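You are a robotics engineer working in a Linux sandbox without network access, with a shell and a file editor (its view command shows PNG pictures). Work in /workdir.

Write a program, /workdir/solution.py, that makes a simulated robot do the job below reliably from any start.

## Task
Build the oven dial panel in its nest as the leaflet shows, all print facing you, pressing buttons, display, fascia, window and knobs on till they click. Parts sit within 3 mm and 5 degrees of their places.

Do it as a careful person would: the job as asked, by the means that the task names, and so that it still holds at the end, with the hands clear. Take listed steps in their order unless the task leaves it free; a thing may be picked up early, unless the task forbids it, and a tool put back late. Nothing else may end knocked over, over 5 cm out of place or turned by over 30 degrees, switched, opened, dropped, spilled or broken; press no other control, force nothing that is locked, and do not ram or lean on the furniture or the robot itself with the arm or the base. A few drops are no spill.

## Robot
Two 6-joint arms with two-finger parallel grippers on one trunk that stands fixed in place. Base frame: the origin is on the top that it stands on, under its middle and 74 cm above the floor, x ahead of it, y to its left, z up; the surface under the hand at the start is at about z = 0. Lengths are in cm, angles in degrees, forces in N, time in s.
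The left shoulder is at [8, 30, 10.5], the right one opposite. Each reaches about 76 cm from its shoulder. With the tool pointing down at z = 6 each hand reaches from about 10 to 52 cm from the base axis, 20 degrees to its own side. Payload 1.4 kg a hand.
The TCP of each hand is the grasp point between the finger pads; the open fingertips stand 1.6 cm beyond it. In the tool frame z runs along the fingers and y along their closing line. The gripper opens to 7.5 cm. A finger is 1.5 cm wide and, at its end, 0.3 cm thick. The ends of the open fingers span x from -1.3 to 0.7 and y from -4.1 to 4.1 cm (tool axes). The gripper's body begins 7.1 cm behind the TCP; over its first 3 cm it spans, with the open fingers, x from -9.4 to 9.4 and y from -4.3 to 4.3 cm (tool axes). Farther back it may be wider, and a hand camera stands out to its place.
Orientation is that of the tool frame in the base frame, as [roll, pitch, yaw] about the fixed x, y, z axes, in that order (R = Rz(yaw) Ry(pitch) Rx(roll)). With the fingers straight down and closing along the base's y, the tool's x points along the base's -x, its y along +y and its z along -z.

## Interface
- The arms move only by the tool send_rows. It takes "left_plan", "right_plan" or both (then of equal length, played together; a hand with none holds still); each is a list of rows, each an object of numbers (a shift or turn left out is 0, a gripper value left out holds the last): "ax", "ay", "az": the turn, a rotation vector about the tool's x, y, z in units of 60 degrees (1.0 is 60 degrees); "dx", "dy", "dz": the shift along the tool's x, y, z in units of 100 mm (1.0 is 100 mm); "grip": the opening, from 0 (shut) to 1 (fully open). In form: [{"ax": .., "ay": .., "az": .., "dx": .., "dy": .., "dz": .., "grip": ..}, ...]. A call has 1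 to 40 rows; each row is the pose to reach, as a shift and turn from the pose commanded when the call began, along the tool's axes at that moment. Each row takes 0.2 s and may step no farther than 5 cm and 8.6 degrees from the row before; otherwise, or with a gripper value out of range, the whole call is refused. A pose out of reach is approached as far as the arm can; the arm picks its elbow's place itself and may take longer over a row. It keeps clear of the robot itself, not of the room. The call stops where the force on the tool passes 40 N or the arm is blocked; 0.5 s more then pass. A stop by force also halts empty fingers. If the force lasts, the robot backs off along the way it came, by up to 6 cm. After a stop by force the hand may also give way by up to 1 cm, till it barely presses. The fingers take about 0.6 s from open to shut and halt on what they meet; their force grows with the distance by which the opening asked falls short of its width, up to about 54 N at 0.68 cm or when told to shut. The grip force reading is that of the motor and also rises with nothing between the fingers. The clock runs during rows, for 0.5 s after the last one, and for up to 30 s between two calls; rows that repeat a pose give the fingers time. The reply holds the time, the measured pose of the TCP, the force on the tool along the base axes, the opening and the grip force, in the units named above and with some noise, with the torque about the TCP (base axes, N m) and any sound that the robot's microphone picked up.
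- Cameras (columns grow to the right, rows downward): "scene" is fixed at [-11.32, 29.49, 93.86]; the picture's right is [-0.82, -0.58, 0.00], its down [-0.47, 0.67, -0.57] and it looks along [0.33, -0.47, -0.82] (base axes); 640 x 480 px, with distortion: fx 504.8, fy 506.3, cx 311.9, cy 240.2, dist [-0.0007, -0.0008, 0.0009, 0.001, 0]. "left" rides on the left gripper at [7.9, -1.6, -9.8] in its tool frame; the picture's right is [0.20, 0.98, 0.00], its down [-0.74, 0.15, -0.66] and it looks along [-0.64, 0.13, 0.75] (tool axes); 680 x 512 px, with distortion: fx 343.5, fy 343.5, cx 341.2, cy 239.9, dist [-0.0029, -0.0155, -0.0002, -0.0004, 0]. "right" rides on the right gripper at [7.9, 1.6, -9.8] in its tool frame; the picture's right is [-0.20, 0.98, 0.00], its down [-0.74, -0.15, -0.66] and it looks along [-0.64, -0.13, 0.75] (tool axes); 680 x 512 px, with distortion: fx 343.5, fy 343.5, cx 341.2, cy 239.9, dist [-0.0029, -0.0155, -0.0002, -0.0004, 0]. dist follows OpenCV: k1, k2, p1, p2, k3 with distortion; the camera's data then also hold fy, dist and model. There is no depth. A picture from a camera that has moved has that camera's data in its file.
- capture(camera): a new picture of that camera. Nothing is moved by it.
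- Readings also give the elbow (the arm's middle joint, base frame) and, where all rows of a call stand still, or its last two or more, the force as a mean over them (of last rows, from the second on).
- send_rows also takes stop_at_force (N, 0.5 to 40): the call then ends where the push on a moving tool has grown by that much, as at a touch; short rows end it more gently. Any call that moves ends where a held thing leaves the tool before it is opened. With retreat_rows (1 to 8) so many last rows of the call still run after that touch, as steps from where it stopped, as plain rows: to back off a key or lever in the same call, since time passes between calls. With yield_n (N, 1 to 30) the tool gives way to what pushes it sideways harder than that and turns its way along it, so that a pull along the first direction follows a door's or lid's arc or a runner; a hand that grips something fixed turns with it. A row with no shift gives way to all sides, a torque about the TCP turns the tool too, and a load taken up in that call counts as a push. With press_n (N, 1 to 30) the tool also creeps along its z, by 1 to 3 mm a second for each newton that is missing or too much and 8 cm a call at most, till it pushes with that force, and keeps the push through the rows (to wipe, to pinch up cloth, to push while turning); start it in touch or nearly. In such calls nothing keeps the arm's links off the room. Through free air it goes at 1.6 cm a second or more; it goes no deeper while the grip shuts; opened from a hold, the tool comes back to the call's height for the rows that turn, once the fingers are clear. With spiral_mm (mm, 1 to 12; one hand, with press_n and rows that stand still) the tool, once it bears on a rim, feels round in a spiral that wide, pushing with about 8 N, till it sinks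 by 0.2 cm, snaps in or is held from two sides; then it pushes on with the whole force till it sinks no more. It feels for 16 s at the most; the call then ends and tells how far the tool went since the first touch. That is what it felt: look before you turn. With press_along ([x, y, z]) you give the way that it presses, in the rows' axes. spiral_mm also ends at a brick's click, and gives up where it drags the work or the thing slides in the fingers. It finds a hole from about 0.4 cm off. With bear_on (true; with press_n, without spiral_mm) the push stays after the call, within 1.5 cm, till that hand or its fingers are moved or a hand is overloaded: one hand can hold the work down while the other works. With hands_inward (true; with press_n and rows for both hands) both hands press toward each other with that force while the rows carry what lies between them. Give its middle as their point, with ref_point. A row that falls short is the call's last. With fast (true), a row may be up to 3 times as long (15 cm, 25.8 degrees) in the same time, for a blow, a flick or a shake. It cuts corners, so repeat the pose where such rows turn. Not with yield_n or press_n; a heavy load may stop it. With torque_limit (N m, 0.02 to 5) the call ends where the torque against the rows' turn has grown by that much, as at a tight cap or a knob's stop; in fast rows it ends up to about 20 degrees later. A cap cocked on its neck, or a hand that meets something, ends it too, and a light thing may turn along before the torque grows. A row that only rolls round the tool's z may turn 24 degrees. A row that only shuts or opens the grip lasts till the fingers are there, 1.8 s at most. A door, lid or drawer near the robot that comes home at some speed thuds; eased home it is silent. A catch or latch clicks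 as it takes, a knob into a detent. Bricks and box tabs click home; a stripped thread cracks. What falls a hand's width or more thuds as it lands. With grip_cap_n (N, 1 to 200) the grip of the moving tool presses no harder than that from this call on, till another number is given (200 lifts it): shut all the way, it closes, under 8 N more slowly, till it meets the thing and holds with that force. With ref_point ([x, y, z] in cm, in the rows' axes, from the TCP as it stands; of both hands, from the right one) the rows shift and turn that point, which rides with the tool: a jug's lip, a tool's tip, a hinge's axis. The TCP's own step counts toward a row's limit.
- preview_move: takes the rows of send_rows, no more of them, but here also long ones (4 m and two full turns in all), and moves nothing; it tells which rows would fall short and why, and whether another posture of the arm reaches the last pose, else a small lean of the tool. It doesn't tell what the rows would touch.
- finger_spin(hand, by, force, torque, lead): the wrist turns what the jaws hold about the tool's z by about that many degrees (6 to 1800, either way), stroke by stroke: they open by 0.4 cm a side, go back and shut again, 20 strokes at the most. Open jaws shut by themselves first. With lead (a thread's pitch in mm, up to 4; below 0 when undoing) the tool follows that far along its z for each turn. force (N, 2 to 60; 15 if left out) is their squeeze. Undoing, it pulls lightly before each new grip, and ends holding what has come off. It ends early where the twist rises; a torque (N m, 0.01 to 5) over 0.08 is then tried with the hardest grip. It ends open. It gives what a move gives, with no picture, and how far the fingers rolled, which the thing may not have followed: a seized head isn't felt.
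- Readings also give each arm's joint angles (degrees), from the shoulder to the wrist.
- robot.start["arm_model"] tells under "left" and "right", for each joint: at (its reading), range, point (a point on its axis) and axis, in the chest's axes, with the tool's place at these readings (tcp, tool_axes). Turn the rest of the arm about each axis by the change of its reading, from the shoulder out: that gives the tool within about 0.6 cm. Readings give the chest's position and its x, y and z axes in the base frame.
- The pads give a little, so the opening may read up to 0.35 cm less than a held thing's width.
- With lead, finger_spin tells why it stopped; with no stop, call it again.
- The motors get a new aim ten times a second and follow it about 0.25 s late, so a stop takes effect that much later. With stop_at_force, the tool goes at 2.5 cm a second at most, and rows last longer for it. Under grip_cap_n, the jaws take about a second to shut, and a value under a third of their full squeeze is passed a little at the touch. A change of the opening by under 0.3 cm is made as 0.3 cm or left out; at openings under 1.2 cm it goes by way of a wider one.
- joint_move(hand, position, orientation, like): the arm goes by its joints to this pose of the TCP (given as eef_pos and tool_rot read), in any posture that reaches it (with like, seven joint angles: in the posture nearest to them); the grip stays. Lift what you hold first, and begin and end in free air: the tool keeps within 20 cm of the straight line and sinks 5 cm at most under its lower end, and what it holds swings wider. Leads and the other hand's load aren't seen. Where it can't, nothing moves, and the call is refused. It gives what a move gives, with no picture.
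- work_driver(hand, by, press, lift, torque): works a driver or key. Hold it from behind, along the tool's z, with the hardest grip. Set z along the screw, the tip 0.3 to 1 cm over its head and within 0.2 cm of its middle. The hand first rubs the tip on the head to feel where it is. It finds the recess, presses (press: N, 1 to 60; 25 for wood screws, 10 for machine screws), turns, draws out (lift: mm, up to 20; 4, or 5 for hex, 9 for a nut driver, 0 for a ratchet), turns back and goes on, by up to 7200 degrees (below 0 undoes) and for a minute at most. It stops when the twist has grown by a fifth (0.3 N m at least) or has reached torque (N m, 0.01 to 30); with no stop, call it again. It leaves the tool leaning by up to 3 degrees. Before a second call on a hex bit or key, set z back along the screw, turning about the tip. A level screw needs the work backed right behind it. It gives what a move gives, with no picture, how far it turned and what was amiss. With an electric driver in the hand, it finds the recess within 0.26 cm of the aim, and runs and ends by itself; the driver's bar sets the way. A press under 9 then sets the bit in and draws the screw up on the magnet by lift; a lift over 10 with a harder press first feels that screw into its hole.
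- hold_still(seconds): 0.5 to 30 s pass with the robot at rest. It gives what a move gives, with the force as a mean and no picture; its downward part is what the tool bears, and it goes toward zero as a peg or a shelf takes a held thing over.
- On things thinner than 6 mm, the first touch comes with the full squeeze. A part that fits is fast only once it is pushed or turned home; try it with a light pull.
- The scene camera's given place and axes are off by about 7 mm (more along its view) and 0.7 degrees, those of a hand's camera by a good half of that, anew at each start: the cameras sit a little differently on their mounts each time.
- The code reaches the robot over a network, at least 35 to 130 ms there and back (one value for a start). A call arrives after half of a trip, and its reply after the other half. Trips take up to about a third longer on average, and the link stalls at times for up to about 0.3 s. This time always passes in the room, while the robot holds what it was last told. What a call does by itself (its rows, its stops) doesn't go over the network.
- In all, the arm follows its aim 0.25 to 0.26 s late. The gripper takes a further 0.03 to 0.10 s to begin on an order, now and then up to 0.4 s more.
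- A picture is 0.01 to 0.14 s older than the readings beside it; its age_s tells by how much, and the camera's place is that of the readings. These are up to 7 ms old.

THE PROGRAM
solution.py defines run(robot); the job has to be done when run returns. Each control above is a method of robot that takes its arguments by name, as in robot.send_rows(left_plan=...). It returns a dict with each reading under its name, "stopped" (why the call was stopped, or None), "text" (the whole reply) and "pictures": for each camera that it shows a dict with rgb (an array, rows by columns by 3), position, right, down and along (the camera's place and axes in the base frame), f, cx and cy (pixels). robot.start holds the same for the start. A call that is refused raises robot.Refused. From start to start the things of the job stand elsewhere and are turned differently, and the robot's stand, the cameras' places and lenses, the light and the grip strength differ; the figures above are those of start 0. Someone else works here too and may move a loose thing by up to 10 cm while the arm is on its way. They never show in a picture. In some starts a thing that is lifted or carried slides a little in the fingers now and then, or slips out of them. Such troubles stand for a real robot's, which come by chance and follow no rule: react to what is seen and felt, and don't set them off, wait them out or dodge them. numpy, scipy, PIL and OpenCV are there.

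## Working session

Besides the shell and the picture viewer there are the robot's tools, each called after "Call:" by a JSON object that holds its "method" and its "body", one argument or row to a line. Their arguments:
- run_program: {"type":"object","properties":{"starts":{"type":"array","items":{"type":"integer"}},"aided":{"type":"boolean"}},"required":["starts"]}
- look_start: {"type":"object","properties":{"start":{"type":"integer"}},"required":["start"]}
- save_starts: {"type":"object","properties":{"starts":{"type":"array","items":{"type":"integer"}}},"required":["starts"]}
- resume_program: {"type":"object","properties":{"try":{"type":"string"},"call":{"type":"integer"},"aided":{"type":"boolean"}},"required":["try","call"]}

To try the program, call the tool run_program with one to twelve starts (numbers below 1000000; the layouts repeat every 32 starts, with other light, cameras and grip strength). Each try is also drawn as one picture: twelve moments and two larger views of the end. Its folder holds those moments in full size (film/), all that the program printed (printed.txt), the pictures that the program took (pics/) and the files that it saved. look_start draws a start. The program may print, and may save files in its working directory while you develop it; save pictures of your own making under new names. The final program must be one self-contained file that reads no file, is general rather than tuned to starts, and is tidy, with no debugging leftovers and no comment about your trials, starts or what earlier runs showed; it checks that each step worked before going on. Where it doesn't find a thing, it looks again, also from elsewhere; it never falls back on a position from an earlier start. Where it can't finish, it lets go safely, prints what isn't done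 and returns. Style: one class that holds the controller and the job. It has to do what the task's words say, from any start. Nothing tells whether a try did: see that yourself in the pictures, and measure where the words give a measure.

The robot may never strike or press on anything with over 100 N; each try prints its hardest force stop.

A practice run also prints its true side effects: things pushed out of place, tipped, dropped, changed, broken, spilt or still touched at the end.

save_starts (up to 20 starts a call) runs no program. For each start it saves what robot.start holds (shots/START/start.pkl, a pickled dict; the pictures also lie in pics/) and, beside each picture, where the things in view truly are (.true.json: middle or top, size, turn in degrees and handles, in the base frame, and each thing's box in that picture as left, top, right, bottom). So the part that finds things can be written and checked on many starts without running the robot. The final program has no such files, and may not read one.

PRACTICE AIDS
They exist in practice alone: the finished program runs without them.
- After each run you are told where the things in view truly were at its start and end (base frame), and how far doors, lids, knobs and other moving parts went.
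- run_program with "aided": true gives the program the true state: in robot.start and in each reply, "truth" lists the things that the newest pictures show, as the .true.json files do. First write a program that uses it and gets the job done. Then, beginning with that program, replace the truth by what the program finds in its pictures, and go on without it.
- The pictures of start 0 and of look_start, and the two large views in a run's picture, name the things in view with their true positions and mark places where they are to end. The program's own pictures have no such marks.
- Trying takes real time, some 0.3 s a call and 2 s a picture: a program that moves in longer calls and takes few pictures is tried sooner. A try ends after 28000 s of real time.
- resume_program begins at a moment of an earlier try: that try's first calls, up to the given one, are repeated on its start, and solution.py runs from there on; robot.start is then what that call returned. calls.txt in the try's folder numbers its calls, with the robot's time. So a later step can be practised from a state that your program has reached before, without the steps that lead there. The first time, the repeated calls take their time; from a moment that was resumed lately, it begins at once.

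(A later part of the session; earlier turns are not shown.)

```bash
cd /workdir && cat build.sh && wc -l src/* dev/* && cat src/a_geo.py src/b_shapes.py
```

```text
#!/bin/sh
# build.sh [final]
cd /workdir; if [ "$1" = final ]; then cat src/*.py > solution.py; else cat src/*.py dev/hooks.py $1 > solution.py; fi; python -c "import ast;ast.parse(open('/workdir/solution.py').read())"; wc -l solution.py
   131 src/a_geo.py
   127 src/b_shapes.py
   161 src/c_parts.py
   213 src/d_vision.py
   218 src/e_map.py
   163 src/f_move.py
   159 src/g_plan.py
   155 src/h_job.py
    83 dev/core.py
    21 dev/data.py
    20 dev/e1.py
    35 dev/e2.py
    37 dev/e3.py
    37 dev/e4.py
    47 dev/e5.py
    32 dev/e6.py
    78 dev/hooks.py
    17 dev/kin.py
    14 dev/ml.py
    14 dev/mm.py
    12 dev/mont.py
    22 dev/ortho0.py
    81 dev/pm.py
    24 dev/sv.py
    22 dev/t.py
     7 dev/t_a.py
    22 dev/t_c2.py
    13 dev/t_c3.py
    32 dev/t_ctl.py
    19 dev/t_det.py
    36 dev/t_err.py
    35 dev/t_fing.py
    16 dev/t_m.py
    24 dev/t_nest.py
    22 dev/t_ortho.py
    13 dev/t_v.py
    76 dev/xlib.py
  2238 total
"""Builds the oven dial panel in its nest.

Lengths are in cm and angles in degrees. Poses are 4 x 4 matrices.
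"""
from itertools import islice, product
from types import SimpleNamespace as Record

import cv2
import numpy as np
from scipy.linalg import block_diag
from scipy.spatial.transform import Rotation

# ---------------------------------------------------------------- geometry

X, Y, Z = np.eye(3)


def shift(x=0.0, y=0.0, z=0.0):
    pose = np.eye(4)
    pose[:3, 3] = x, y, z
    return pose


def turn(axis, degrees):
    pose = np.eye(4)
    pose[:3, :3] = cv2.Rodrigues(np.radians(degrees) * np.asarray(axis, float))[0]
    return pose


def inverse(pose):
    result = np.eye(4)
    result[:3, :3] = pose[:3, :3].T
    result[:3, 3] = -pose[:3, :3].T @ pose[:3, 3]
    return result


def apply(pose, points):
    return np.asarray(points, float) @ pose[:3, :3].T + pose[:3, 3]


def to_pose(twist):
    """Pose from a shift (cm) and a rotation vector (degrees)."""
    return shift(*twist[:3]) @ turn(twist[3:], 1.0)


def to_twist(pose):
    return np.append(pose[:3, 3], Rotation.from_matrix(pose[:3, :3]).as_rotvec(degrees=True))


def adjoint(pose):
    """Maps a small twist in the pose's own frame to the outer frame."""
    rot, (x, y, z) = pose[:3, :3], np.radians(pose[:3, 3])
    result = np.zeros((6, 6))
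    result[:3, :3] = result[3:, 3:] = rot
    result[:3, 3:] = np.array([[0, -z, y], [z, 0, -x], [-y, x, 0]]) @ rot
    return result


def spread(*sigmas):
    return np.diag(np.square(sigmas))


def yaw_of(pose):
    return np.degrees(np.arctan2(pose[1, 0], pose[0, 0]))


def lean_of(pose):
    return np.degrees(np.arccos(np.clip(pose[2, 2], -1, 1)))


def unit(vectors):
    return vectors / (np.linalg.norm(vectors, axis=-1, keepdims=True) + 1e-9)


# ---------------------------------------------------------------- the arms

SHOULDER = {"left": np.array([6.0, 30.0, 10.5]), "right": np.array([6.0, -30.0, 10.5])}
JOINT_LOW = np.array([-140.0, -88.0, 2.0, -88.0, -88.0, -118.0])
JOINT_HIGH = np.array([140.0, 118.0, 175.0, 88.0, 88.0, 118.0])
UPPER_ARM, FOREARM, WRIST = 26.4, (24.5, 0.0, 6.0), 7.4
TOOL = (4.4, 0.0, 16.63)
DOWN = turn(Y, 180)


def joint_frames(hand, q):
    """The frames of the six joints and, last, of the tool."""
    links = (turn(Z, q[0]), shift(x=2) @ turn(Y, q[1]), shift(z=UPPER_ARM) @ turn(Y, q[2] - 90),
             shift(*FOREARM) @ turn(Y, q[3] - 90), shift(z=-WRIST) @ turn(X, q[4]), turn(Z, q[5]),
             DOWN @ shift(*TOOL))
    frames = [shift(*SHOULDER[hand])]
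    for link in links:
        frames.append(frames[-1] @ link)
    return frames[1:]


def tool_pose(hand, q):
    return joint_frames(hand, q)[-1]


def joint_twists(frames):
    """How a degree of each joint moves the tool, as twists in the base frame."""
    return np.column_stack([adjoint(frame)[:, axis] for frame, axis in zip(frames, (5, 4, 4, 4, 3, 5))])


def joints_for(hand, pose):
    """Joint angles that give the tool this pose, or None beyond the arm's length."""
    wrist = apply(pose, np.negative(TOOL)) - SHOULDER[hand]
    azimuth = np.degrees(np.arctan2(wrist[1], wrist[0]))
    pitch, side, roll = Rotation.from_matrix((turn(Z, -azimuth) @ pose @ DOWN)[:3, :3]).as_euler("YXZ")
    out, up = np.hypot(*wrist[:2]) - 2 + WRIST * np.sin(pitch), wrist[2] + WRIST * np.cos(pitch)
    forearm = np.linalg.norm(FOREARM)
    cosine = (out ** 2 + up ** 2 - UPPER_ARM ** 2 - forearm ** 2) / (2 * UPPER_ARM * forearm)
    if abs(cosine) > 1:
        return None
    bend = np.arccos(cosine)
    shoulder = np.arctan2(out, up) - np.arctan2(forearm * np.sin(bend), UPPER_ARM + forearm * cosine)
    elbow = bend + np.arctan2(FOREARM[2], FOREARM[0])
    return np.append(azimuth, np.degrees([shoulder, elbow, pitch + np.pi - shoulder - elbow, side, roll]))


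def read_tool(reply, hand):
    pose = shift(*reply[hand + "_eef_pos"])
    pose[:3, :3] = Rotation.from_euler("xyz", reply[hand + "_tool_rot"], degrees=True).as_matrix()
    return pose


def read_camera(picture):
    pose = shift(*picture["position"])
    pose[:3, :3] = Rotation.from_matrix(np.transpose([picture[k] for k in ("right", "down", "along")])).as_matrix()
    return pose


# ---------------------------------------------------------------- shapes
# A shape is a set of sample points on the edges of convex solids and printed marks. Each sample
# knows the two faces that meet there: their normals, their colours and the way out of each.

ANY = (np.nan,) * 3
TABLE, BLUE, GREEN = (112, 158, 192), (48, 78, 140), (36, 92, 70)
BLACK, DARK, GREY, LIGHT = (32, 34, 37), (68, 70, 73), (132, 137, 140), (175, 180, 180)
WHITE, GOLD, BRASS, RED = (205, 212, 208), (165, 145, 70), (90, 65, 15), (165, 48, 44)


def rectangle(x, y, length, width):
    return np.array([x, y]) + np.array([[-1, -1], [1, -1], [1, 1], [-1, 1]]) * [length / 2, width / 2]


def circle(x, y, diameter, corners=24):
    angle = np.arange(corners) * 2 * np.pi / corners
    return np.array([x, y]) + np.column_stack([np.cos(angle), np.sin(angle)]) * diameter / 2


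def rounded(length, width, radius):
    return np.vstack([circle(x, y, 2 * radius, 12)[np.arange(3 * k + 6, 3 * k + 10) % 12]
                      for k, (x, y) in enumerate(rectangle(0, 0, length - 2 * radius, width - 2 * radius))])


def edge(start, end, normals, insides, colours, behind, crease=True, spacing=0.25):
    """Samples of the edge between two faces; `insides` holds a point of each face."""
    start, end = np.asarray(start, float), np.asarray(end, float)
    length, along = np.linalg.norm(end - start), unit(end - start)
    count = max(1, int(length / spacing + 0.1337))
    outs = unit(np.cross(along, normals))
    outs *= np.sign(np.sum(outs * (start - np.asarray(insides)), axis=1, keepdims=True))
    rest = np.concatenate([along, *normals, *outs, *colours, behind, [crease]])
    points = start + np.outer((np.arange(count) + 0.5) / count, end - start)
    return np.hstack([points, np.tile(rest, (count, 1))])


def mark(outline, z, colour, behind):
    """A flat, convex patch that faces up."""
    ring = np.column_stack([outline, np.full(len(outline), z)])
    edges = [edge(a, b, [Z, -Z], [ring.mean(0)] * 2, [colour, colour], behind)
             for a, b in zip(ring, np.roll(ring, -1, 0))]
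    return Record(edges=np.vstack(edges), solids=[])


def solid(tiers, colour, side=None, behind=ANY, show="top sides foot"):
    """A convex solid through (outline, height) tiers, from the foot up; `show` names its usable edges."""
    rings = np.array([np.column_stack([outline, np.full(len(outline), z)]) for outline, z in tiers])
    onward, count = np.roll(rings, -1, 1), rings.shape[1]
    walls = unit(np.cross(onward[:-1] - rings[:-1], rings[1:] - rings[:-1]))
    normals = np.concatenate([np.tile(-Z, (1, count, 1)), walls, np.tile(Z, (1, count, 1))])
    middles = np.concatenate([np.tile(rings[0].mean(0), (1, count, 1)),
                              (rings[:-1] + onward[:-1] + rings[1:] + onward[1:]) / 4,
                              np.tile(rings[-1].mean(0), (1, count, 1))])
    crease, side = side is not None, colour if side is None else side
    edges = [np.zeros((0, 28))]
    for k, i in product(range(len(rings)), range(count)):
        top = k == len(rings) - 1
        if ("top" if k else "foot") in show:
            edges.append(edge(rings[k, i], onward[k, i], normals[[k + 1, k], i], middles[[k + 1, k], i],
                              [colour if top else side, side], behind, crease and top))
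        if k and "sides" in show:
            edges.append(edge(rings[k - 1, i], rings[k, i], normals[k, [i - 1, i]], middles[k, [i - 1, i]],
                              [side, side], behind, False, 0.2))
    planes = np.dstack([normals, np.sum(normals * middles, axis=2)]).reshape(-1, 4)
    return Record(edges=np.vstack(edges), solids=[planes[count - 1:1 - count]])


def block(outline, foot, top, *looks, **more):
    return solid([(outline, foot), (outline, top)], *looks, **more)


def bulk(x, y, length, width, foot, top):
    """A box that is in the way but shows no edges."""
    return block(rectangle(x, y, length, width), foot, top, ANY, show="")


def hollow(shape):
    """The same edges, hiding nothing."""
    return Record(edges=shape.edges, solids=[])


def joined(shapes):
    return Record(edges=np.vstack([s.edges for s in shapes]), solids=[p for s in shapes for p in s.solids])


def moved(shape, pose):
    edges, rot = shape.edges.copy(), pose[:3, :3]
    edges[:, :18] = (edges[:, :18].reshape(-1, 3) @ rot.T).reshape(-1, 18)
    edges[:, :3] += pose[:3, 3]
    solids = [np.column_stack([p[:, :3] @ rot.T, p[:, 3] + p[:, :3] @ rot.T @ pose[:3, 3]])
              for p in shape.solids]
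    return Record(edges=edges, solids=solids)


def hidden(points, eye, solids):
    """Which points some solid hides from the eye."""
    rays = eye - points
    points = points + 0.04 * unit(rays)
    result = np.zeros(len(points), bool)
    for planes in solids:
        speed, room = rays @ planes[:, :3].T, planes[:, 3] - 0.02 - points @ planes[:, :3].T
        when = room / np.where(speed == 0, 1e-9, speed)
        enter, leave = np.where(speed < 0, when, 0).max(1), np.where(speed >= 0, when, 1).min(1)
        result |= np.maximum(enter, 0) < leave
    return result


def visible_edges(shape, eye):
    """The samples that the eye sees, with the way across each and the colours on its two sides."""
    edges = shape.edges
    rays = eye - edges[:, :3]
    first, second = np.sum(rays * edges[:, 6:9], 1) > 0, np.sum(rays * edges[:, 9:12], 1) > 0
    index = np.flatnonzero((first != second) | (first & (edges[:, 27] > 0)))
    index = index[~hidden(edges[index, :3], eye, shape.solids)]
    edges, first, both = edges[index], first[index, None], (first & second)[index, None]
    return Record(index=index, points=edges[:, :3], along=edges[:, 3:6],
                  across=np.where(first, edges[:, 12:15], edges[:, 15:18]),
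                  inner=np.where(first, edges[:, 18:21], edges[:, 21:24]),
                  outer=np.where(both, edges[:, 21:24], edges[:, 24:27]))



def distances(points, solids):
    """How far each point lies outside the nearest solid, at least."""
    planes, starts = np.vstack(solids), np.cumsum([0] + [len(planes) for planes in solids[:-1]])
    return np.maximum.reduceat(points @ planes[:, :3].T - planes[:, 3], starts, axis=-1).min(-1)
```

```bash
cd /workdir && cat src/c_parts.py src/d_vision.py
```

```text
# ---------------------------------------------------------------- the things of the job
# In its own frame a thing's x runs along its length and its print reads from -y.

BUTTON_COLOURS = {"red": RED, "orange": (190, 110, 40), "yellow": (200, 184, 52), "white": WHITE,
                  "blue": (52, 92, 172), "green": (45, 135, 70)}
SWITCHES = (-7.7, -5.9, -4.1, 4.1, 5.9, 7.7)
POSTS = tuple(product((-10.0, 10.0), (1.4, -1.4)))
SHAFTS = (-10.6, 10.6)
KEY = (-6.0, 0.8)


def nest_shape():
    guides = [(x, 0, 1.2, 3.6) for x in (-13.6, 13.6)]
    guides += [(x, y, 2.4, 1.2) for x, y in product((-10.75, 10.75), (-3.53, 3.53))]
    return joined([block(rectangle(0, 0, 29.6, 9.4), -0.4, 0, LIGHT, None, TABLE),
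                   mark(rectangle(0, -4.06, 9, 1.26), 0, ANY, ANY),
                   block(circle(*KEY, 0.78, 12), 0, 0.5, RED, None, LIGHT, "sides foot"),
                   *(mark(circle(x, y, 0.85, 12), 0.1, ANY, ANY) for x, y in rectangle(0, 0, 27.8, 7.56)),
                   *(solid([(rectangle(x, y, a, b), 0), (rectangle(x, y, a, b), 0.35),
                            (rectangle(x, y, a - 0.5, b - 0.5), 0.6)], ANY) for x, y, a, b in guides)])


def plate_shape():
    wall = rectangle(0, 0, 26, 5.8)
    return joined([hollow(solid([(wall, 0), (wall, 0.7), (rectangle(0, 0, 25.4, 5.2), 1.1)], GREY)),
                   bulk(0, 0, 26, 5.8, 0, 0.25), *(bulk(0, y, 25.3, 0.2, 0, 1.0) for y in (-2.5, 2.5)),
                   mark(circle(*KEY, 1.81), 0.3, RED, GREY), mark(circle(*KEY, 0.96, 12), 0.3, GREY, RED),
                   *(block(circle(x, y, 0.4, 8), 0.3, 2.3, DARK, None, GREY, "sides foot") for x, y in POSTS)])


def board_shape():
    pieces = [block(rectangle(0, 0, 24.8, 4.6), -0.16, 0, GREEN),
              block(rectangle(0, 0.4, 3.8, 0.9), 0, 0.58, BLACK, None, GREEN)]
    for x, y in POSTS:
        pieces += [mark(circle(x, y, 0.85, 12), 0, GOLD, GREEN), mark(circle(x, y, 0.45, 8), 0, BLACK, GOLD)]
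    for x in SHAFTS:
        pieces += [block(rectangle(x, 0, 1.35, 1.4), 0, 0.8, LIGHT, None, GREEN, "top"),
                   block(circle(x, 0, 0.9, 12), 0.8, 1.8, ANY, show="sides"),
                   block(circle(x, 0, 0.6, 12), 1.8, 2.6, ANY, show="sides"), bulk(x, 0, 0.3, 0.3, 2.6, 3.1)]
    for x, colour in zip(SWITCHES, BUTTON_COLOURS.values()):
        pieces += [mark(rectangle(x, -1.15, 1.22, 0.47), 0, colour, GREEN),
                   block(rectangle(x, 0, 1.2, 1.2), 0, 0.4, BLACK, None, GREEN), bulk(x, 0, 0.3, 0.3, 0.4, 1.1)]
    return joined(pieces)


def fascia_shape():
    return joined([block(rectangle(0, 0, 26, 5.8), -3.3, 0, BLACK), mark(rectangle(0, 0, 5.2, 2.4), 0, ANY, ANY),
                   mark(rectangle(0, 2.09, 16.9, 0.12), 0, WHITE, BLACK),
                   *(mark(circle(x, 0, 1.09, 12), 0, ANY, ANY) for x in SHAFTS),
                   *(mark(circle(x, 0, 1.55, 20), 0, ANY, ANY) for x in SWITCHES)])


def display_shape():
    return joined([block(rectangle(0, 0, 5.0, 2.2), -0.89, 0, WHITE, show="sides foot"),
                   mark(rectangle(0, 0, 4.84, 2.05), 0, BLACK, WHITE),
                   mark(rectangle(0, 0.2, 3.85, 1.25), 0, WHITE, BLACK),
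                   *(mark(circle(x, y, 0.33, 6), 0, BLACK, WHITE)
                     for x, y in product((-1.56, -0.695, 0.695, 1.56), (0.44, -0.03)))])


def window_shape():
    return joined([block(rectangle(0, 0, 5.8, 3.0), -0.55, 0, LIGHT, DARK, show="top"),
                   mark(rectangle(0, 0, 4.67, 1.87), 0, BLACK, LIGHT)])


def button_shape(colour):
    return block(circle(0, 0, 1.4, 16), -1.8, -0.05, colour)


def spacer_shape():
    return joined([block(circle(0, 0, 1.2, 16), -1.8, 0, GOLD, BRASS),
                   mark(circle(0, 0, 0.5, 8), -0.05, BLACK, GOLD)])


def knob_shape():
    return joined([block(circle(0, 0, 2.8), -1.8, -0.05, BLACK), mark(circle(0, 0, 2.42), 0, LIGHT, BLACK)])


def tray_shape():
    tiers = [(rounded(26.8, 12.27, 0.77), -0.4), (rounded(27, 12.5, 0.77), 0.7)]
    return joined([hollow(solid(tiers, DARK, None, TABLE, "top foot")), bulk(0, 0, 26, 11.5, -0.4, 0),
                   *(bulk(0, y, 26, 0.3, 0, 0.65) for y in (-5.95, 5.95)),
                   *(bulk(x, 0, 0.3, 11.5, 0, 0.65) for x in (-13.2, 13.2))])


def rest_shape():
    return joined([block(rectangle(0, 0, 22, 12.4), -0.3, 0, BLUE, None, TABLE),
                   *(bulk(x, -3, 0.8, 5.6, 0, 1.1) for x in (-6, 6)),
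                   *(bulk(x, 3.8, 5.8, 3.2, 0, 0.6) for x in (-4.5, 4.5))])


def finger_shape(opening):
    """The outline that the open fingers show to the hand's camera, in the tool's frame."""
    corners = np.array([[0.666, 2.387, -5.158], [0.667, 0.756, -1.253], [0.651, 0.379, 0.939], [0.333, 0.031, 1.606],
                        [-0.737, -0.038, 1.182], [-5.124, 0.239, -3.679], [0.696, 0.01, 1.366], [0.696, 0.13, 1.366]])
    edges = []
    for side, (i, count) in product((1, -1), ((0, 30), (1, 16), (3, 6), (4, 40), (6, 4))):
        start, end, inside = (np.array([*corners[i:i + 2], (-0.5, 0.6, -4)]) + [0, opening / 2, 0]) * [1, side, 1]
        start, end = start + (end - start) * 0.08, end + (start - end) * 0.08
        normal = unit(np.cross(end - start, inside - start))
        edges.append(edge(start, end, [normal, -normal], [inside] * 2, [BLACK] * 2, GREY,
                          spacing=np.linalg.norm(end - start) / count))
    return Record(edges=np.vstack(edges), solids=[])


def grips(width, depth, yaws=(0, 180), at=(0.0, 0.0, 0.0), cost=0.0, tilts=(0, 15, -15, 30, -30, 42)):
    """Ways to hold a thing with the fingertips `depth` below the point `at`, tilted about their closing line."""
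    return [Record(pose=shift(*at) @ shift(z=0.45 - depth) @ turn(Z, yaw) @ turn(Y, -tilt) @ DOWN @ shift(z=-1.15),
                   width=width, tilt=abs(tilt), cost=cost + (tilt / 20) ** 2) for yaw, tilt in product(yaws, tilts)]


def kind(shape, length, width, low, high, colours, **more):
    """`low` and `high` bound a thing along its z; `colours` fill its outline at the z of `face`, but for a `core`.

    A keyed thing has a right way round. It lies `raised` above the table (mean and deviation), perhaps
    on the things named in `lies_on`, and `leans` by about that much round its x and y. A part meets
    the panel `entry` above its seat, and `clicks` home or not.
    """
    facts = dict(shape=shape, length=length, width=width, low=low, high=high, colours=colours, core=None, count=1,
                 face=0.0, round=length == width, keyed=False, raised=(0.0, 0.02), leans=(0.1, 0.05), lies_on=(),
                 grips=[], entry=0.0, clicks=False)
    return Record(**{**facts, **more})


def small(shape, width, colours, **more):
    return kind(shape, width, width, -1.8, 0.0, colours, raised=(0.3, 0.2), leans=(1.0, 1.0), lies_on=("tray", "rest"),
                grips=grips(width, 1.15, yaws=(0,)), **more)


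GROUND = ("nest", "tray", "rest")
SOCKET = (0.0, 0.4, 0.58)
KINDS = {
    "nest": kind(nest_shape(), 29.6, 9.4, -0.4, 0.8, [LIGHT, WHITE], keyed=True),
    "leaflet": kind(bulk(0, 0, 42, 29.7, -14, 0), 42.0, 29.7, -14.0, 0.0, [LIGHT, (215, 215, 205), (150, 152, 145)]),
    "tray": kind(tray_shape(), 27.0, 12.5, -0.4, 0.7, [DARK], face=0.3),
    "rest": kind(rest_shape(), 22.0, 12.4, -0.3, 1.1, [BLUE]),
    "plate": kind(plate_shape(), 26.0, 5.8, 0.0, 2.8, [GREY], keyed=True, face=0.5, entry=1.2,
                  grips=[g for x in (0, -4, 4) for g in grips(5.8, 0.0, at=(x, 0, 0.17), cost=abs(x) / 3)]),
    "fascia": kind(fascia_shape(), 26.0, 5.8, -3.3, 0.0, [BLACK, (45, 50, 55)], keyed=True, face=-1.5, entry=1.7,
                   clicks=True, grips=[g for x in (0, -4, 4) for g in grips(5.8, 1.9, at=(x, 0, 0), cost=abs(x) / 2)]),
    "board": kind(board_shape(), 24.8, 4.6, -0.16, 3.1, [GREEN, (70, 112, 95)], keyed=True, raised=(0.9, 0.8),
                  leans=(7.0, 3.0), lies_on=GROUND + ("plate", "fascia"), entry=0.7,
                  grips=grips(3.8, 0.47, (90, 270), SOCKET) + grips(0.9, 0.47, (0, 180), SOCKET, 1.0)),
    "window": kind(window_shape(), 5.8, 3.0, -0.9, 0.0, [GREY, LIGHT], core=(4.67, 1.87, [BLACK, (35, 42, 60)]),
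                   raised=(0.8, 0.5), leans=(3.0, 2.0), lies_on=GROUND, entry=0.35, clicks=True,
                   grips=grips(3.0, 0.45, yaws=(0,)) + grips(5.8, 0.45, yaws=(90,), cost=1.0)),
    "display": kind(display_shape(), 5.0, 2.2, -1.4, 0.0, [BLACK, DARK], core=(3.85, 1.25, [DARK, GREY, LIGHT]),
                    keyed=True, raised=(0.1, 0.5), leans=(20.0, 6.0), lies_on=GROUND, entry=0.5, clicks=True,
                    grips=grips(2.2, 0.6) + grips(5.0, 0.7, (90, 270), cost=0.5)),
    **{name: small(button_shape(colour), 1.4, [colour, np.multiply(colour, 0.8 if colour is WHITE else 0.55)],
                   face=-0.7, entry=0.7, clicks=True) for name, colour in BUTTON_COLOURS.items()},
    "knob": small(knob_shape(), 2.8, [LIGHT, WHITE], count=2, entry=1.2, clicks=True),
    "spacer": small(spacer_shape(), 1.2, [GOLD, BRASS], count=4, face=-0.6, entry=2.5),
}

# The leaflet's steps: each part and its seat in the nest's frame.
STEPS = [("plate", shift()), *(("spacer", shift(x, y, 2.1)) for x, y in POSTS), ("board", shift(z=2.26)),
         *((name, shift(x, 0, 4.5)) for name, x in zip(BUTTON_COLOURS, SWITCHES)), ("display", shift(z=3.73)),
         ("fascia", shift(z=4.0)), ("window", shift(z=4.55)), *(("knob", shift(x, 0, 6.0)) for x in SHAFTS)]

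# ---------------------------------------------------------------- measuring in a picture

def project(view, points):
    """Pixels of points given in the camera's frame; NaN for those far outside the view."""
    depth = np.where(points[..., 2] > 0.5, points[..., 2], np.nan)
    x, y = points[..., 0] / depth, points[..., 1] / depth
    r2 = x * x + y * y
    r2 = np.where(r2 < 3.0, r2, np.nan)
    k1, k2, p1, p2, k3 = view.dist
    radial = 1 + r2 * (k1 + r2 * (k2 + r2 * k3))
    return np.stack([view.cx + view.fx * (x * radial + 2 * p1 * x * y + p2 * (r2 + 2 * x * x)),
                     view.cy + view.fy * (y * radial + p1 * (r2 + 2 * y * y) + 2 * p2 * x * y)], -1)


def sample(image, pixels, how=cv2.INTER_LINEAR):
    return cv2.remap(image, np.nan_to_num(pixels, nan=-9.0).astype(np.float32), None, how)


def tone(rgb):
    """Colour as (a third of log brightness, red against green, blue against green)."""
    red, green, blue = np.moveaxis(np.log(np.asarray(rgb, np.float32) + 14), -1, 0)
    return np.stack([(red + green + blue) / 9, red - green, blue - green], -1)


def make_view(picture, gains):
    """A picture, balanced so that the table top has its usual colour."""
    rgb = picture["rgb"].astype(np.float32)
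    few = rgb[::4, ::4].reshape(-1, 3)
    _, red, blue = tone(few).T
    table = few[(red < -0.17) & (red > -0.55) & (blue > 0.03) & (blue < 0.36) & (few[:, 1] > 75)]
    if len(table) > 600:
        gains = np.array(TABLE) / np.median(table, axis=0)
    rgb = cv2.GaussianBlur(rgb * np.float32(gains), (0, 0), 0.6)
    return Record(rgb=rgb, gains=gains, free=np.ones(rgb.shape[:2], np.uint8), fx=picture["f"],
                  fy=picture.get("fy", picture["f"]), cx=picture["cx"], cy=picture["cy"],
                  dist=np.asarray(picture.get("dist", np.zeros(5)), float))


def find_edges(view, seen, pose, reach, free):
    """For each sample, the steps in colour that lie within `reach` pixels across its edge."""
    pixels = project(view, apply(pose, seen.points))
    along = project(view, apply(pose, seen.points + 0.01 * seen.along)) - pixels
    normals = unit(along)[:, ::-1] * [1, -1]
    across = project(view, apply(pose, seen.points + 0.01 * seen.across)) - pixels
    normals *= np.sign(np.sum(normals * across, 1, keepdims=True))
    usable = np.flatnonzero(np.isfinite(normals).all(1) & (sample(free, pixels[None], cv2.INTER_NEAREST)[0] > 0))
    if len(usable) < 4:
        return None
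    pixels, normals = pixels[usable], normals[usable]
    step = 0.5 if reach < 6 else 1.0
    offsets, gap = np.arange(-reach - 2, reach + 2.01, step), int(1 / step)
    line = pixels[:, None] + normals[:, None] * offsets[None, :, None]
    profile = sum(sample(view.rgb, line + k * normals[:, None, ::-1] * [1, -1]) for k in (-1, 0, 1)) / 3
    slope = np.linalg.norm(profile[:, 3 * gap:-gap] - profile[:, gap:-3 * gap], axis=2)
    tones, offsets = tone(profile), offsets[2 * gap:-2 * gap]
    before, after = tones[:, :-4 * gap], tones[:, 4 * gap:]
    inner, outer = tone(seen.inner[usable])[:, None], tone(seen.outer[usable])[:, None]
    wanted = np.where(np.isnan(outer), (before + after) / 2, outer) - inner
    agreement = np.nan_to_num(np.sum(unit(after - before) * unit(wanted), 2), nan=1.0)
    agreement = np.clip(np.where(np.isnan(outer[..., 0]), agreement * 5, agreement * 2 - 0.3), 0, 1)
    left, middle, right = slope[:, :-2], slope[:, 1:-1], slope[:, 2:]
    peak = (middle > left) & (middle >= right)
    peak &= sample(free, line[:, 2 * gap + 1:-2 * gap - 1], cv2.INTER_NEAREST) > 0
    strength = peak * agreement[:, 1:-1] * middle ** 2 / (middle ** 2 + 14.0 ** 2)
    place = offsets[1:-1] + step * 0.5 * (left - right) / np.minimum(left - 2 * middle + right, -1e-6)
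    best = np.argsort(-strength, 1)[:, :4]
    return Record(usable=usable, points=seen.points[usable], pixels=pixels, normals=normals,
                  place=np.take_along_axis(np.where(peak, place, 0), best, 1),
                  strength=np.take_along_axis(strength, best, 1))


def match(view, found, pose, width):
    """Distance from each sample to its likeliest step, and that step's weight."""
    moved_by = np.sum((project(view, apply(pose, found.points)) - found.pixels) * found.normals, 1)
    gaps = found.place - np.nan_to_num(moved_by, nan=99.0)[:, None]
    weights = found.strength / (1 + (gaps / width) ** 2) ** 2
    rows, best = np.arange(len(gaps)), weights.argmax(1)
    return gaps[rows, best], weights[rows, best]


def slopes(view, found, pose):
    """Pixels that each sample moves across its edge per unit twist of the shape."""
    points = apply(pose, found.points)
    gain = found.normals * [view.fx, view.fy] / points[:, 2:]
    push = np.column_stack([gain, -np.sum(gain * points[:, :2], 1) / points[:, 2]]) @ pose[:3, :3]
    return np.hstack([push, np.radians(np.cross(found.points, push))])


def fit(view, shape, guess, doubt, reaches=(10, 5, 3), free=None, start=None):
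    """The shape's pose in the camera's frame, from a guess and its covariance `doubt`.

    The result also holds the covariance, and the share and number of samples that lie on an edge.
    """
    free = view.free if free is None else free
    pose, prior = guess if start is None else start, np.linalg.inv(doubt)
    for reach in reaches:
        seen = visible_edges(shape, inverse(pose)[:3, 3])
        found = find_edges(view, seen, pose, reach, free) if len(seen.index) else None
        if found is None:
            return Record(pose=guess, doubt=doubt, share=0.0, count=0.0, information=np.zeros((6, 6)))
        for width in reach * np.array([0.8, 0.6, 0.45, 0.35, 0.3]):
            gaps, weights = match(view, found, pose, width)
            slope = slopes(view, found, pose)
            weighted = slope.T * weights / max(1.0, width / 2) ** 2
            information = weighted @ slope
            pull = weighted @ gaps - prior @ to_twist(inverse(guess) @ pose)
            pose = pose @ to_pose(np.linalg.solve(information + prior, pull))
    weights = match(view, found, pose, 1.6)[1]
    return Record(pose=pose, doubt=np.linalg.inv(information + prior), information=information,
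                  share=weights.mean(), count=weights.sum(), found=found, seen=seen)


def fit_widely(view, shape, guess, doubt, free=None):
    """As fit, but tried from enough starts to cover the doubt."""
    points = visible_edges(shape, inverse(guess)[:3, 3]).points
    pixels = project(view, apply(guess, points))
    points = points[sample(view.free, pixels[None], cv2.INTER_NEAREST)[0] > 0]
    if len(points) < 4:
        return fit(view, shape, guess, doubt, free=free)
    root, middle = np.linalg.cholesky(doubt), points.mean(0)
    moves = [project(view, apply(guess @ to_pose(0.01 * twist), middle)) - project(view, apply(guess, middle))
             for twist in root.T]
    ways, sizes, _ = np.linalg.svd(np.nan_to_num(moves) / 0.01, full_matrices=False)
    steps = [np.arange(-n, n + 1) * 14 / max(size, 1.0) for size in sizes for n in [min(4, int(size / 6))]]
    starts = [guess @ to_pose(root @ ways @ step) for step in product(*steps)]
    if len(starts) > 3:
        starts = sorted(starts, key=lambda start: -fit(view, shape, guess, doubt, (10,), free, start).count)[:3]
    reaches = (12, 6, 3) if sizes[0] > 2.5 else (7, 4, 3)
    return max((fit(view, shape, guess, doubt, reaches, free, start) for start in starts), key=lambda f: f.count)


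def box_corners(kind, margin=0.0):
    x, y = kind.length / 2 + margin, kind.width / 2 + margin
    return np.array(list(product((-x, x), (-y, y), (kind.low, kind.high))))


def likeness(tones, colours):
    """How near tones come to one of the colours; hue counts more than saturation."""
    best = 0.0
    for light, *chroma in tone(colours):
        (red, blue), strength = unit(np.add(chroma, 1e-4)), np.hypot(*chroma)
        scales = [[1 / 0.15, 0, 0], np.divide([0, red, blue], 0.16 + 0.17 * strength), np.divide([0, -blue, red], 0.16)]
        gaps = (tones - np.float32([light, *chroma])) @ np.float32(scales).T
        best = np.maximum(best, np.exp(-0.5 * np.sum(gaps ** 2, -1)))
    return best


def spot(view, camera, kind, free):
    """Level poses, with scores, where a thing's colours fill its outline and the ground shows round it.

    `free` is 0 where not to look, and 2 on what the thing may lie on.
    """
    scale = np.clip(10 / kind.width, 1.5, 5.0)
    x, y = np.meshgrid(np.arange(max(camera[0, 3] - 55, -5), 72, 1 / scale),
                       np.arange(camera[1, 3] - 55, camera[1, 3] + 55, 1 / scale))
    level = np.full(x.shape, kind.raised[0] - kind.low + kind.face)
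    pixels = project(view, apply(inverse(camera), np.dstack([x, y, level])))
    free, tones = sample(free, pixels, cv2.INTER_NEAREST), tone(sample(view.rgb, pixels))
    body = likeness(tones, kind.colours)
    ground = np.maximum(likeness(tones, [TABLE]), np.where(free == 2, 1.0, 0.45) * (1 - body))
    layers = [ground - 0.35, body - 0.25] + ([likeness(tones, kind.core[2]) - 0.25] if kind.core else [])
    size = int((np.hypot(kind.length, kind.width) / 2 + 2) * scale)
    u, v = np.meshgrid(*[np.arange(-size, size + 1) / scale] * 2)
    yaws, scores = [0] if kind.round else np.arange(0, 180, 5 if kind.length > 10 else 15), []
    for yaw in np.radians(yaws):
        along, across = abs(u * np.cos(yaw) + v * np.sin(yaw)), abs(v * np.cos(yaw) - u * np.sin(yaw))
        out = np.maximum(along - kind.length / 2, across - kind.width / 2)
        out = np.hypot(u, v) - kind.width / 2 if kind.round else out
        core = (along < kind.core[0] / 2) & (across < kind.core[1] / 2) if kind.core else np.False_
        zones = (out > 0.4) & (out < 1.4), (out < 0) & ~core, core
        means = [cv2.filter2D(np.float32(layer * (free > 0)), -1, np.float32(zone / zone.sum()),
                              borderType=cv2.BORDER_CONSTANT) for layer, zone in zip(layers, zones)]
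        scores.append(np.prod(np.maximum(means, 0), 0) ** (1 / len(means)) / 0.7)
    best, which, found = np.max(scores, 0), np.argmax(scores, 0), []
    for _ in range(3):
        i = np.unravel_index(best.argmax(), best.shape)
        if best[i] > 0.25:
            found.append((best[i], shift(x[i], y[i], kind.raised[0] - kind.low) @ turn(Z, yaws[which[i]])))
        best[np.hypot(x - x[i], y - y[i]) < max(kind.width, 1.5)] = 0
    return found


# The outlines of a finger (y from its pad outward), of the two carriages and of the gripper's body.
FINGER = np.array([[0.7, 2.4, -7.4], [0.7, 2.4, -5.16], [-5.15, 0.2, -3.68], [0.7, 0.0, -7.4], [-5.15, 0.2, -7.4],
                   [0.68, 0.76, -1.25], [0.68, 0.0, -1.25], [-2.95, 0.0, -1.25]])
FINGER_END = np.array([[0.68, 0.76, -1.25], [0.68, 0.0, -1.25], [-2.95, 0.0, -1.25], [0.68, 0.38, 0.95],
                       [0.7, 0.12, 1.4], [0.7, 0.0, 1.4], [0.33, 0.03, 1.6], [-0.75, 0.0, 1.2]])
CARRIAGES = (np.array(list(product((-3.0, 1.1), (-3.7, 2.4), (-9.5, -6.6)))),
             np.array(list(product((-9.0, -2.0), (-3.7, 2.4), (-9.5, -6.6)))))
BODY = np.array(list(product((-9.0, 0.5), (-4.6, 4.6), (-14.0, -7.2))))


def cover(view, free, points, margin, value=0):
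    """Fills the convex outline of points in the camera's frame."""
    if points[:, 2].max() < 1:
        return
    pixels = points[:, :2] / np.maximum(points[:, 2:], 0.3) * [view.fx, view.fy] + [view.cx, view.cy]
    exact = project(view, points)
    hull = cv2.convexHull(np.where(np.isnan(exact), pixels, exact).round().astype(np.int32))
    cv2.fillConvexPoly(free, hull, value)
    cv2.polylines(free, [hull], True, value, 2 * margin + 1)


def cover_gripper(view, hand, mount, opening, margin=3):
    """Marks the pixels that the gripper fills; `mount` is the camera's pose in the tool's frame."""
    near = 1 if hand == "left" else -1
    pieces = [(FINGER, 1), (FINGER, -1), (FINGER_END, 1), (FINGER_END, -1), (CARRIAGES[0], near),
              (CARRIAGES[1], -near)]
    for points, side in pieces:
        cover(view, view.free, apply(inverse(mount), (points + [0, opening / 2, 0]) * [1, side, 1]), margin)
    cover(view, view.free, apply(inverse(mount), BODY), margin)
```

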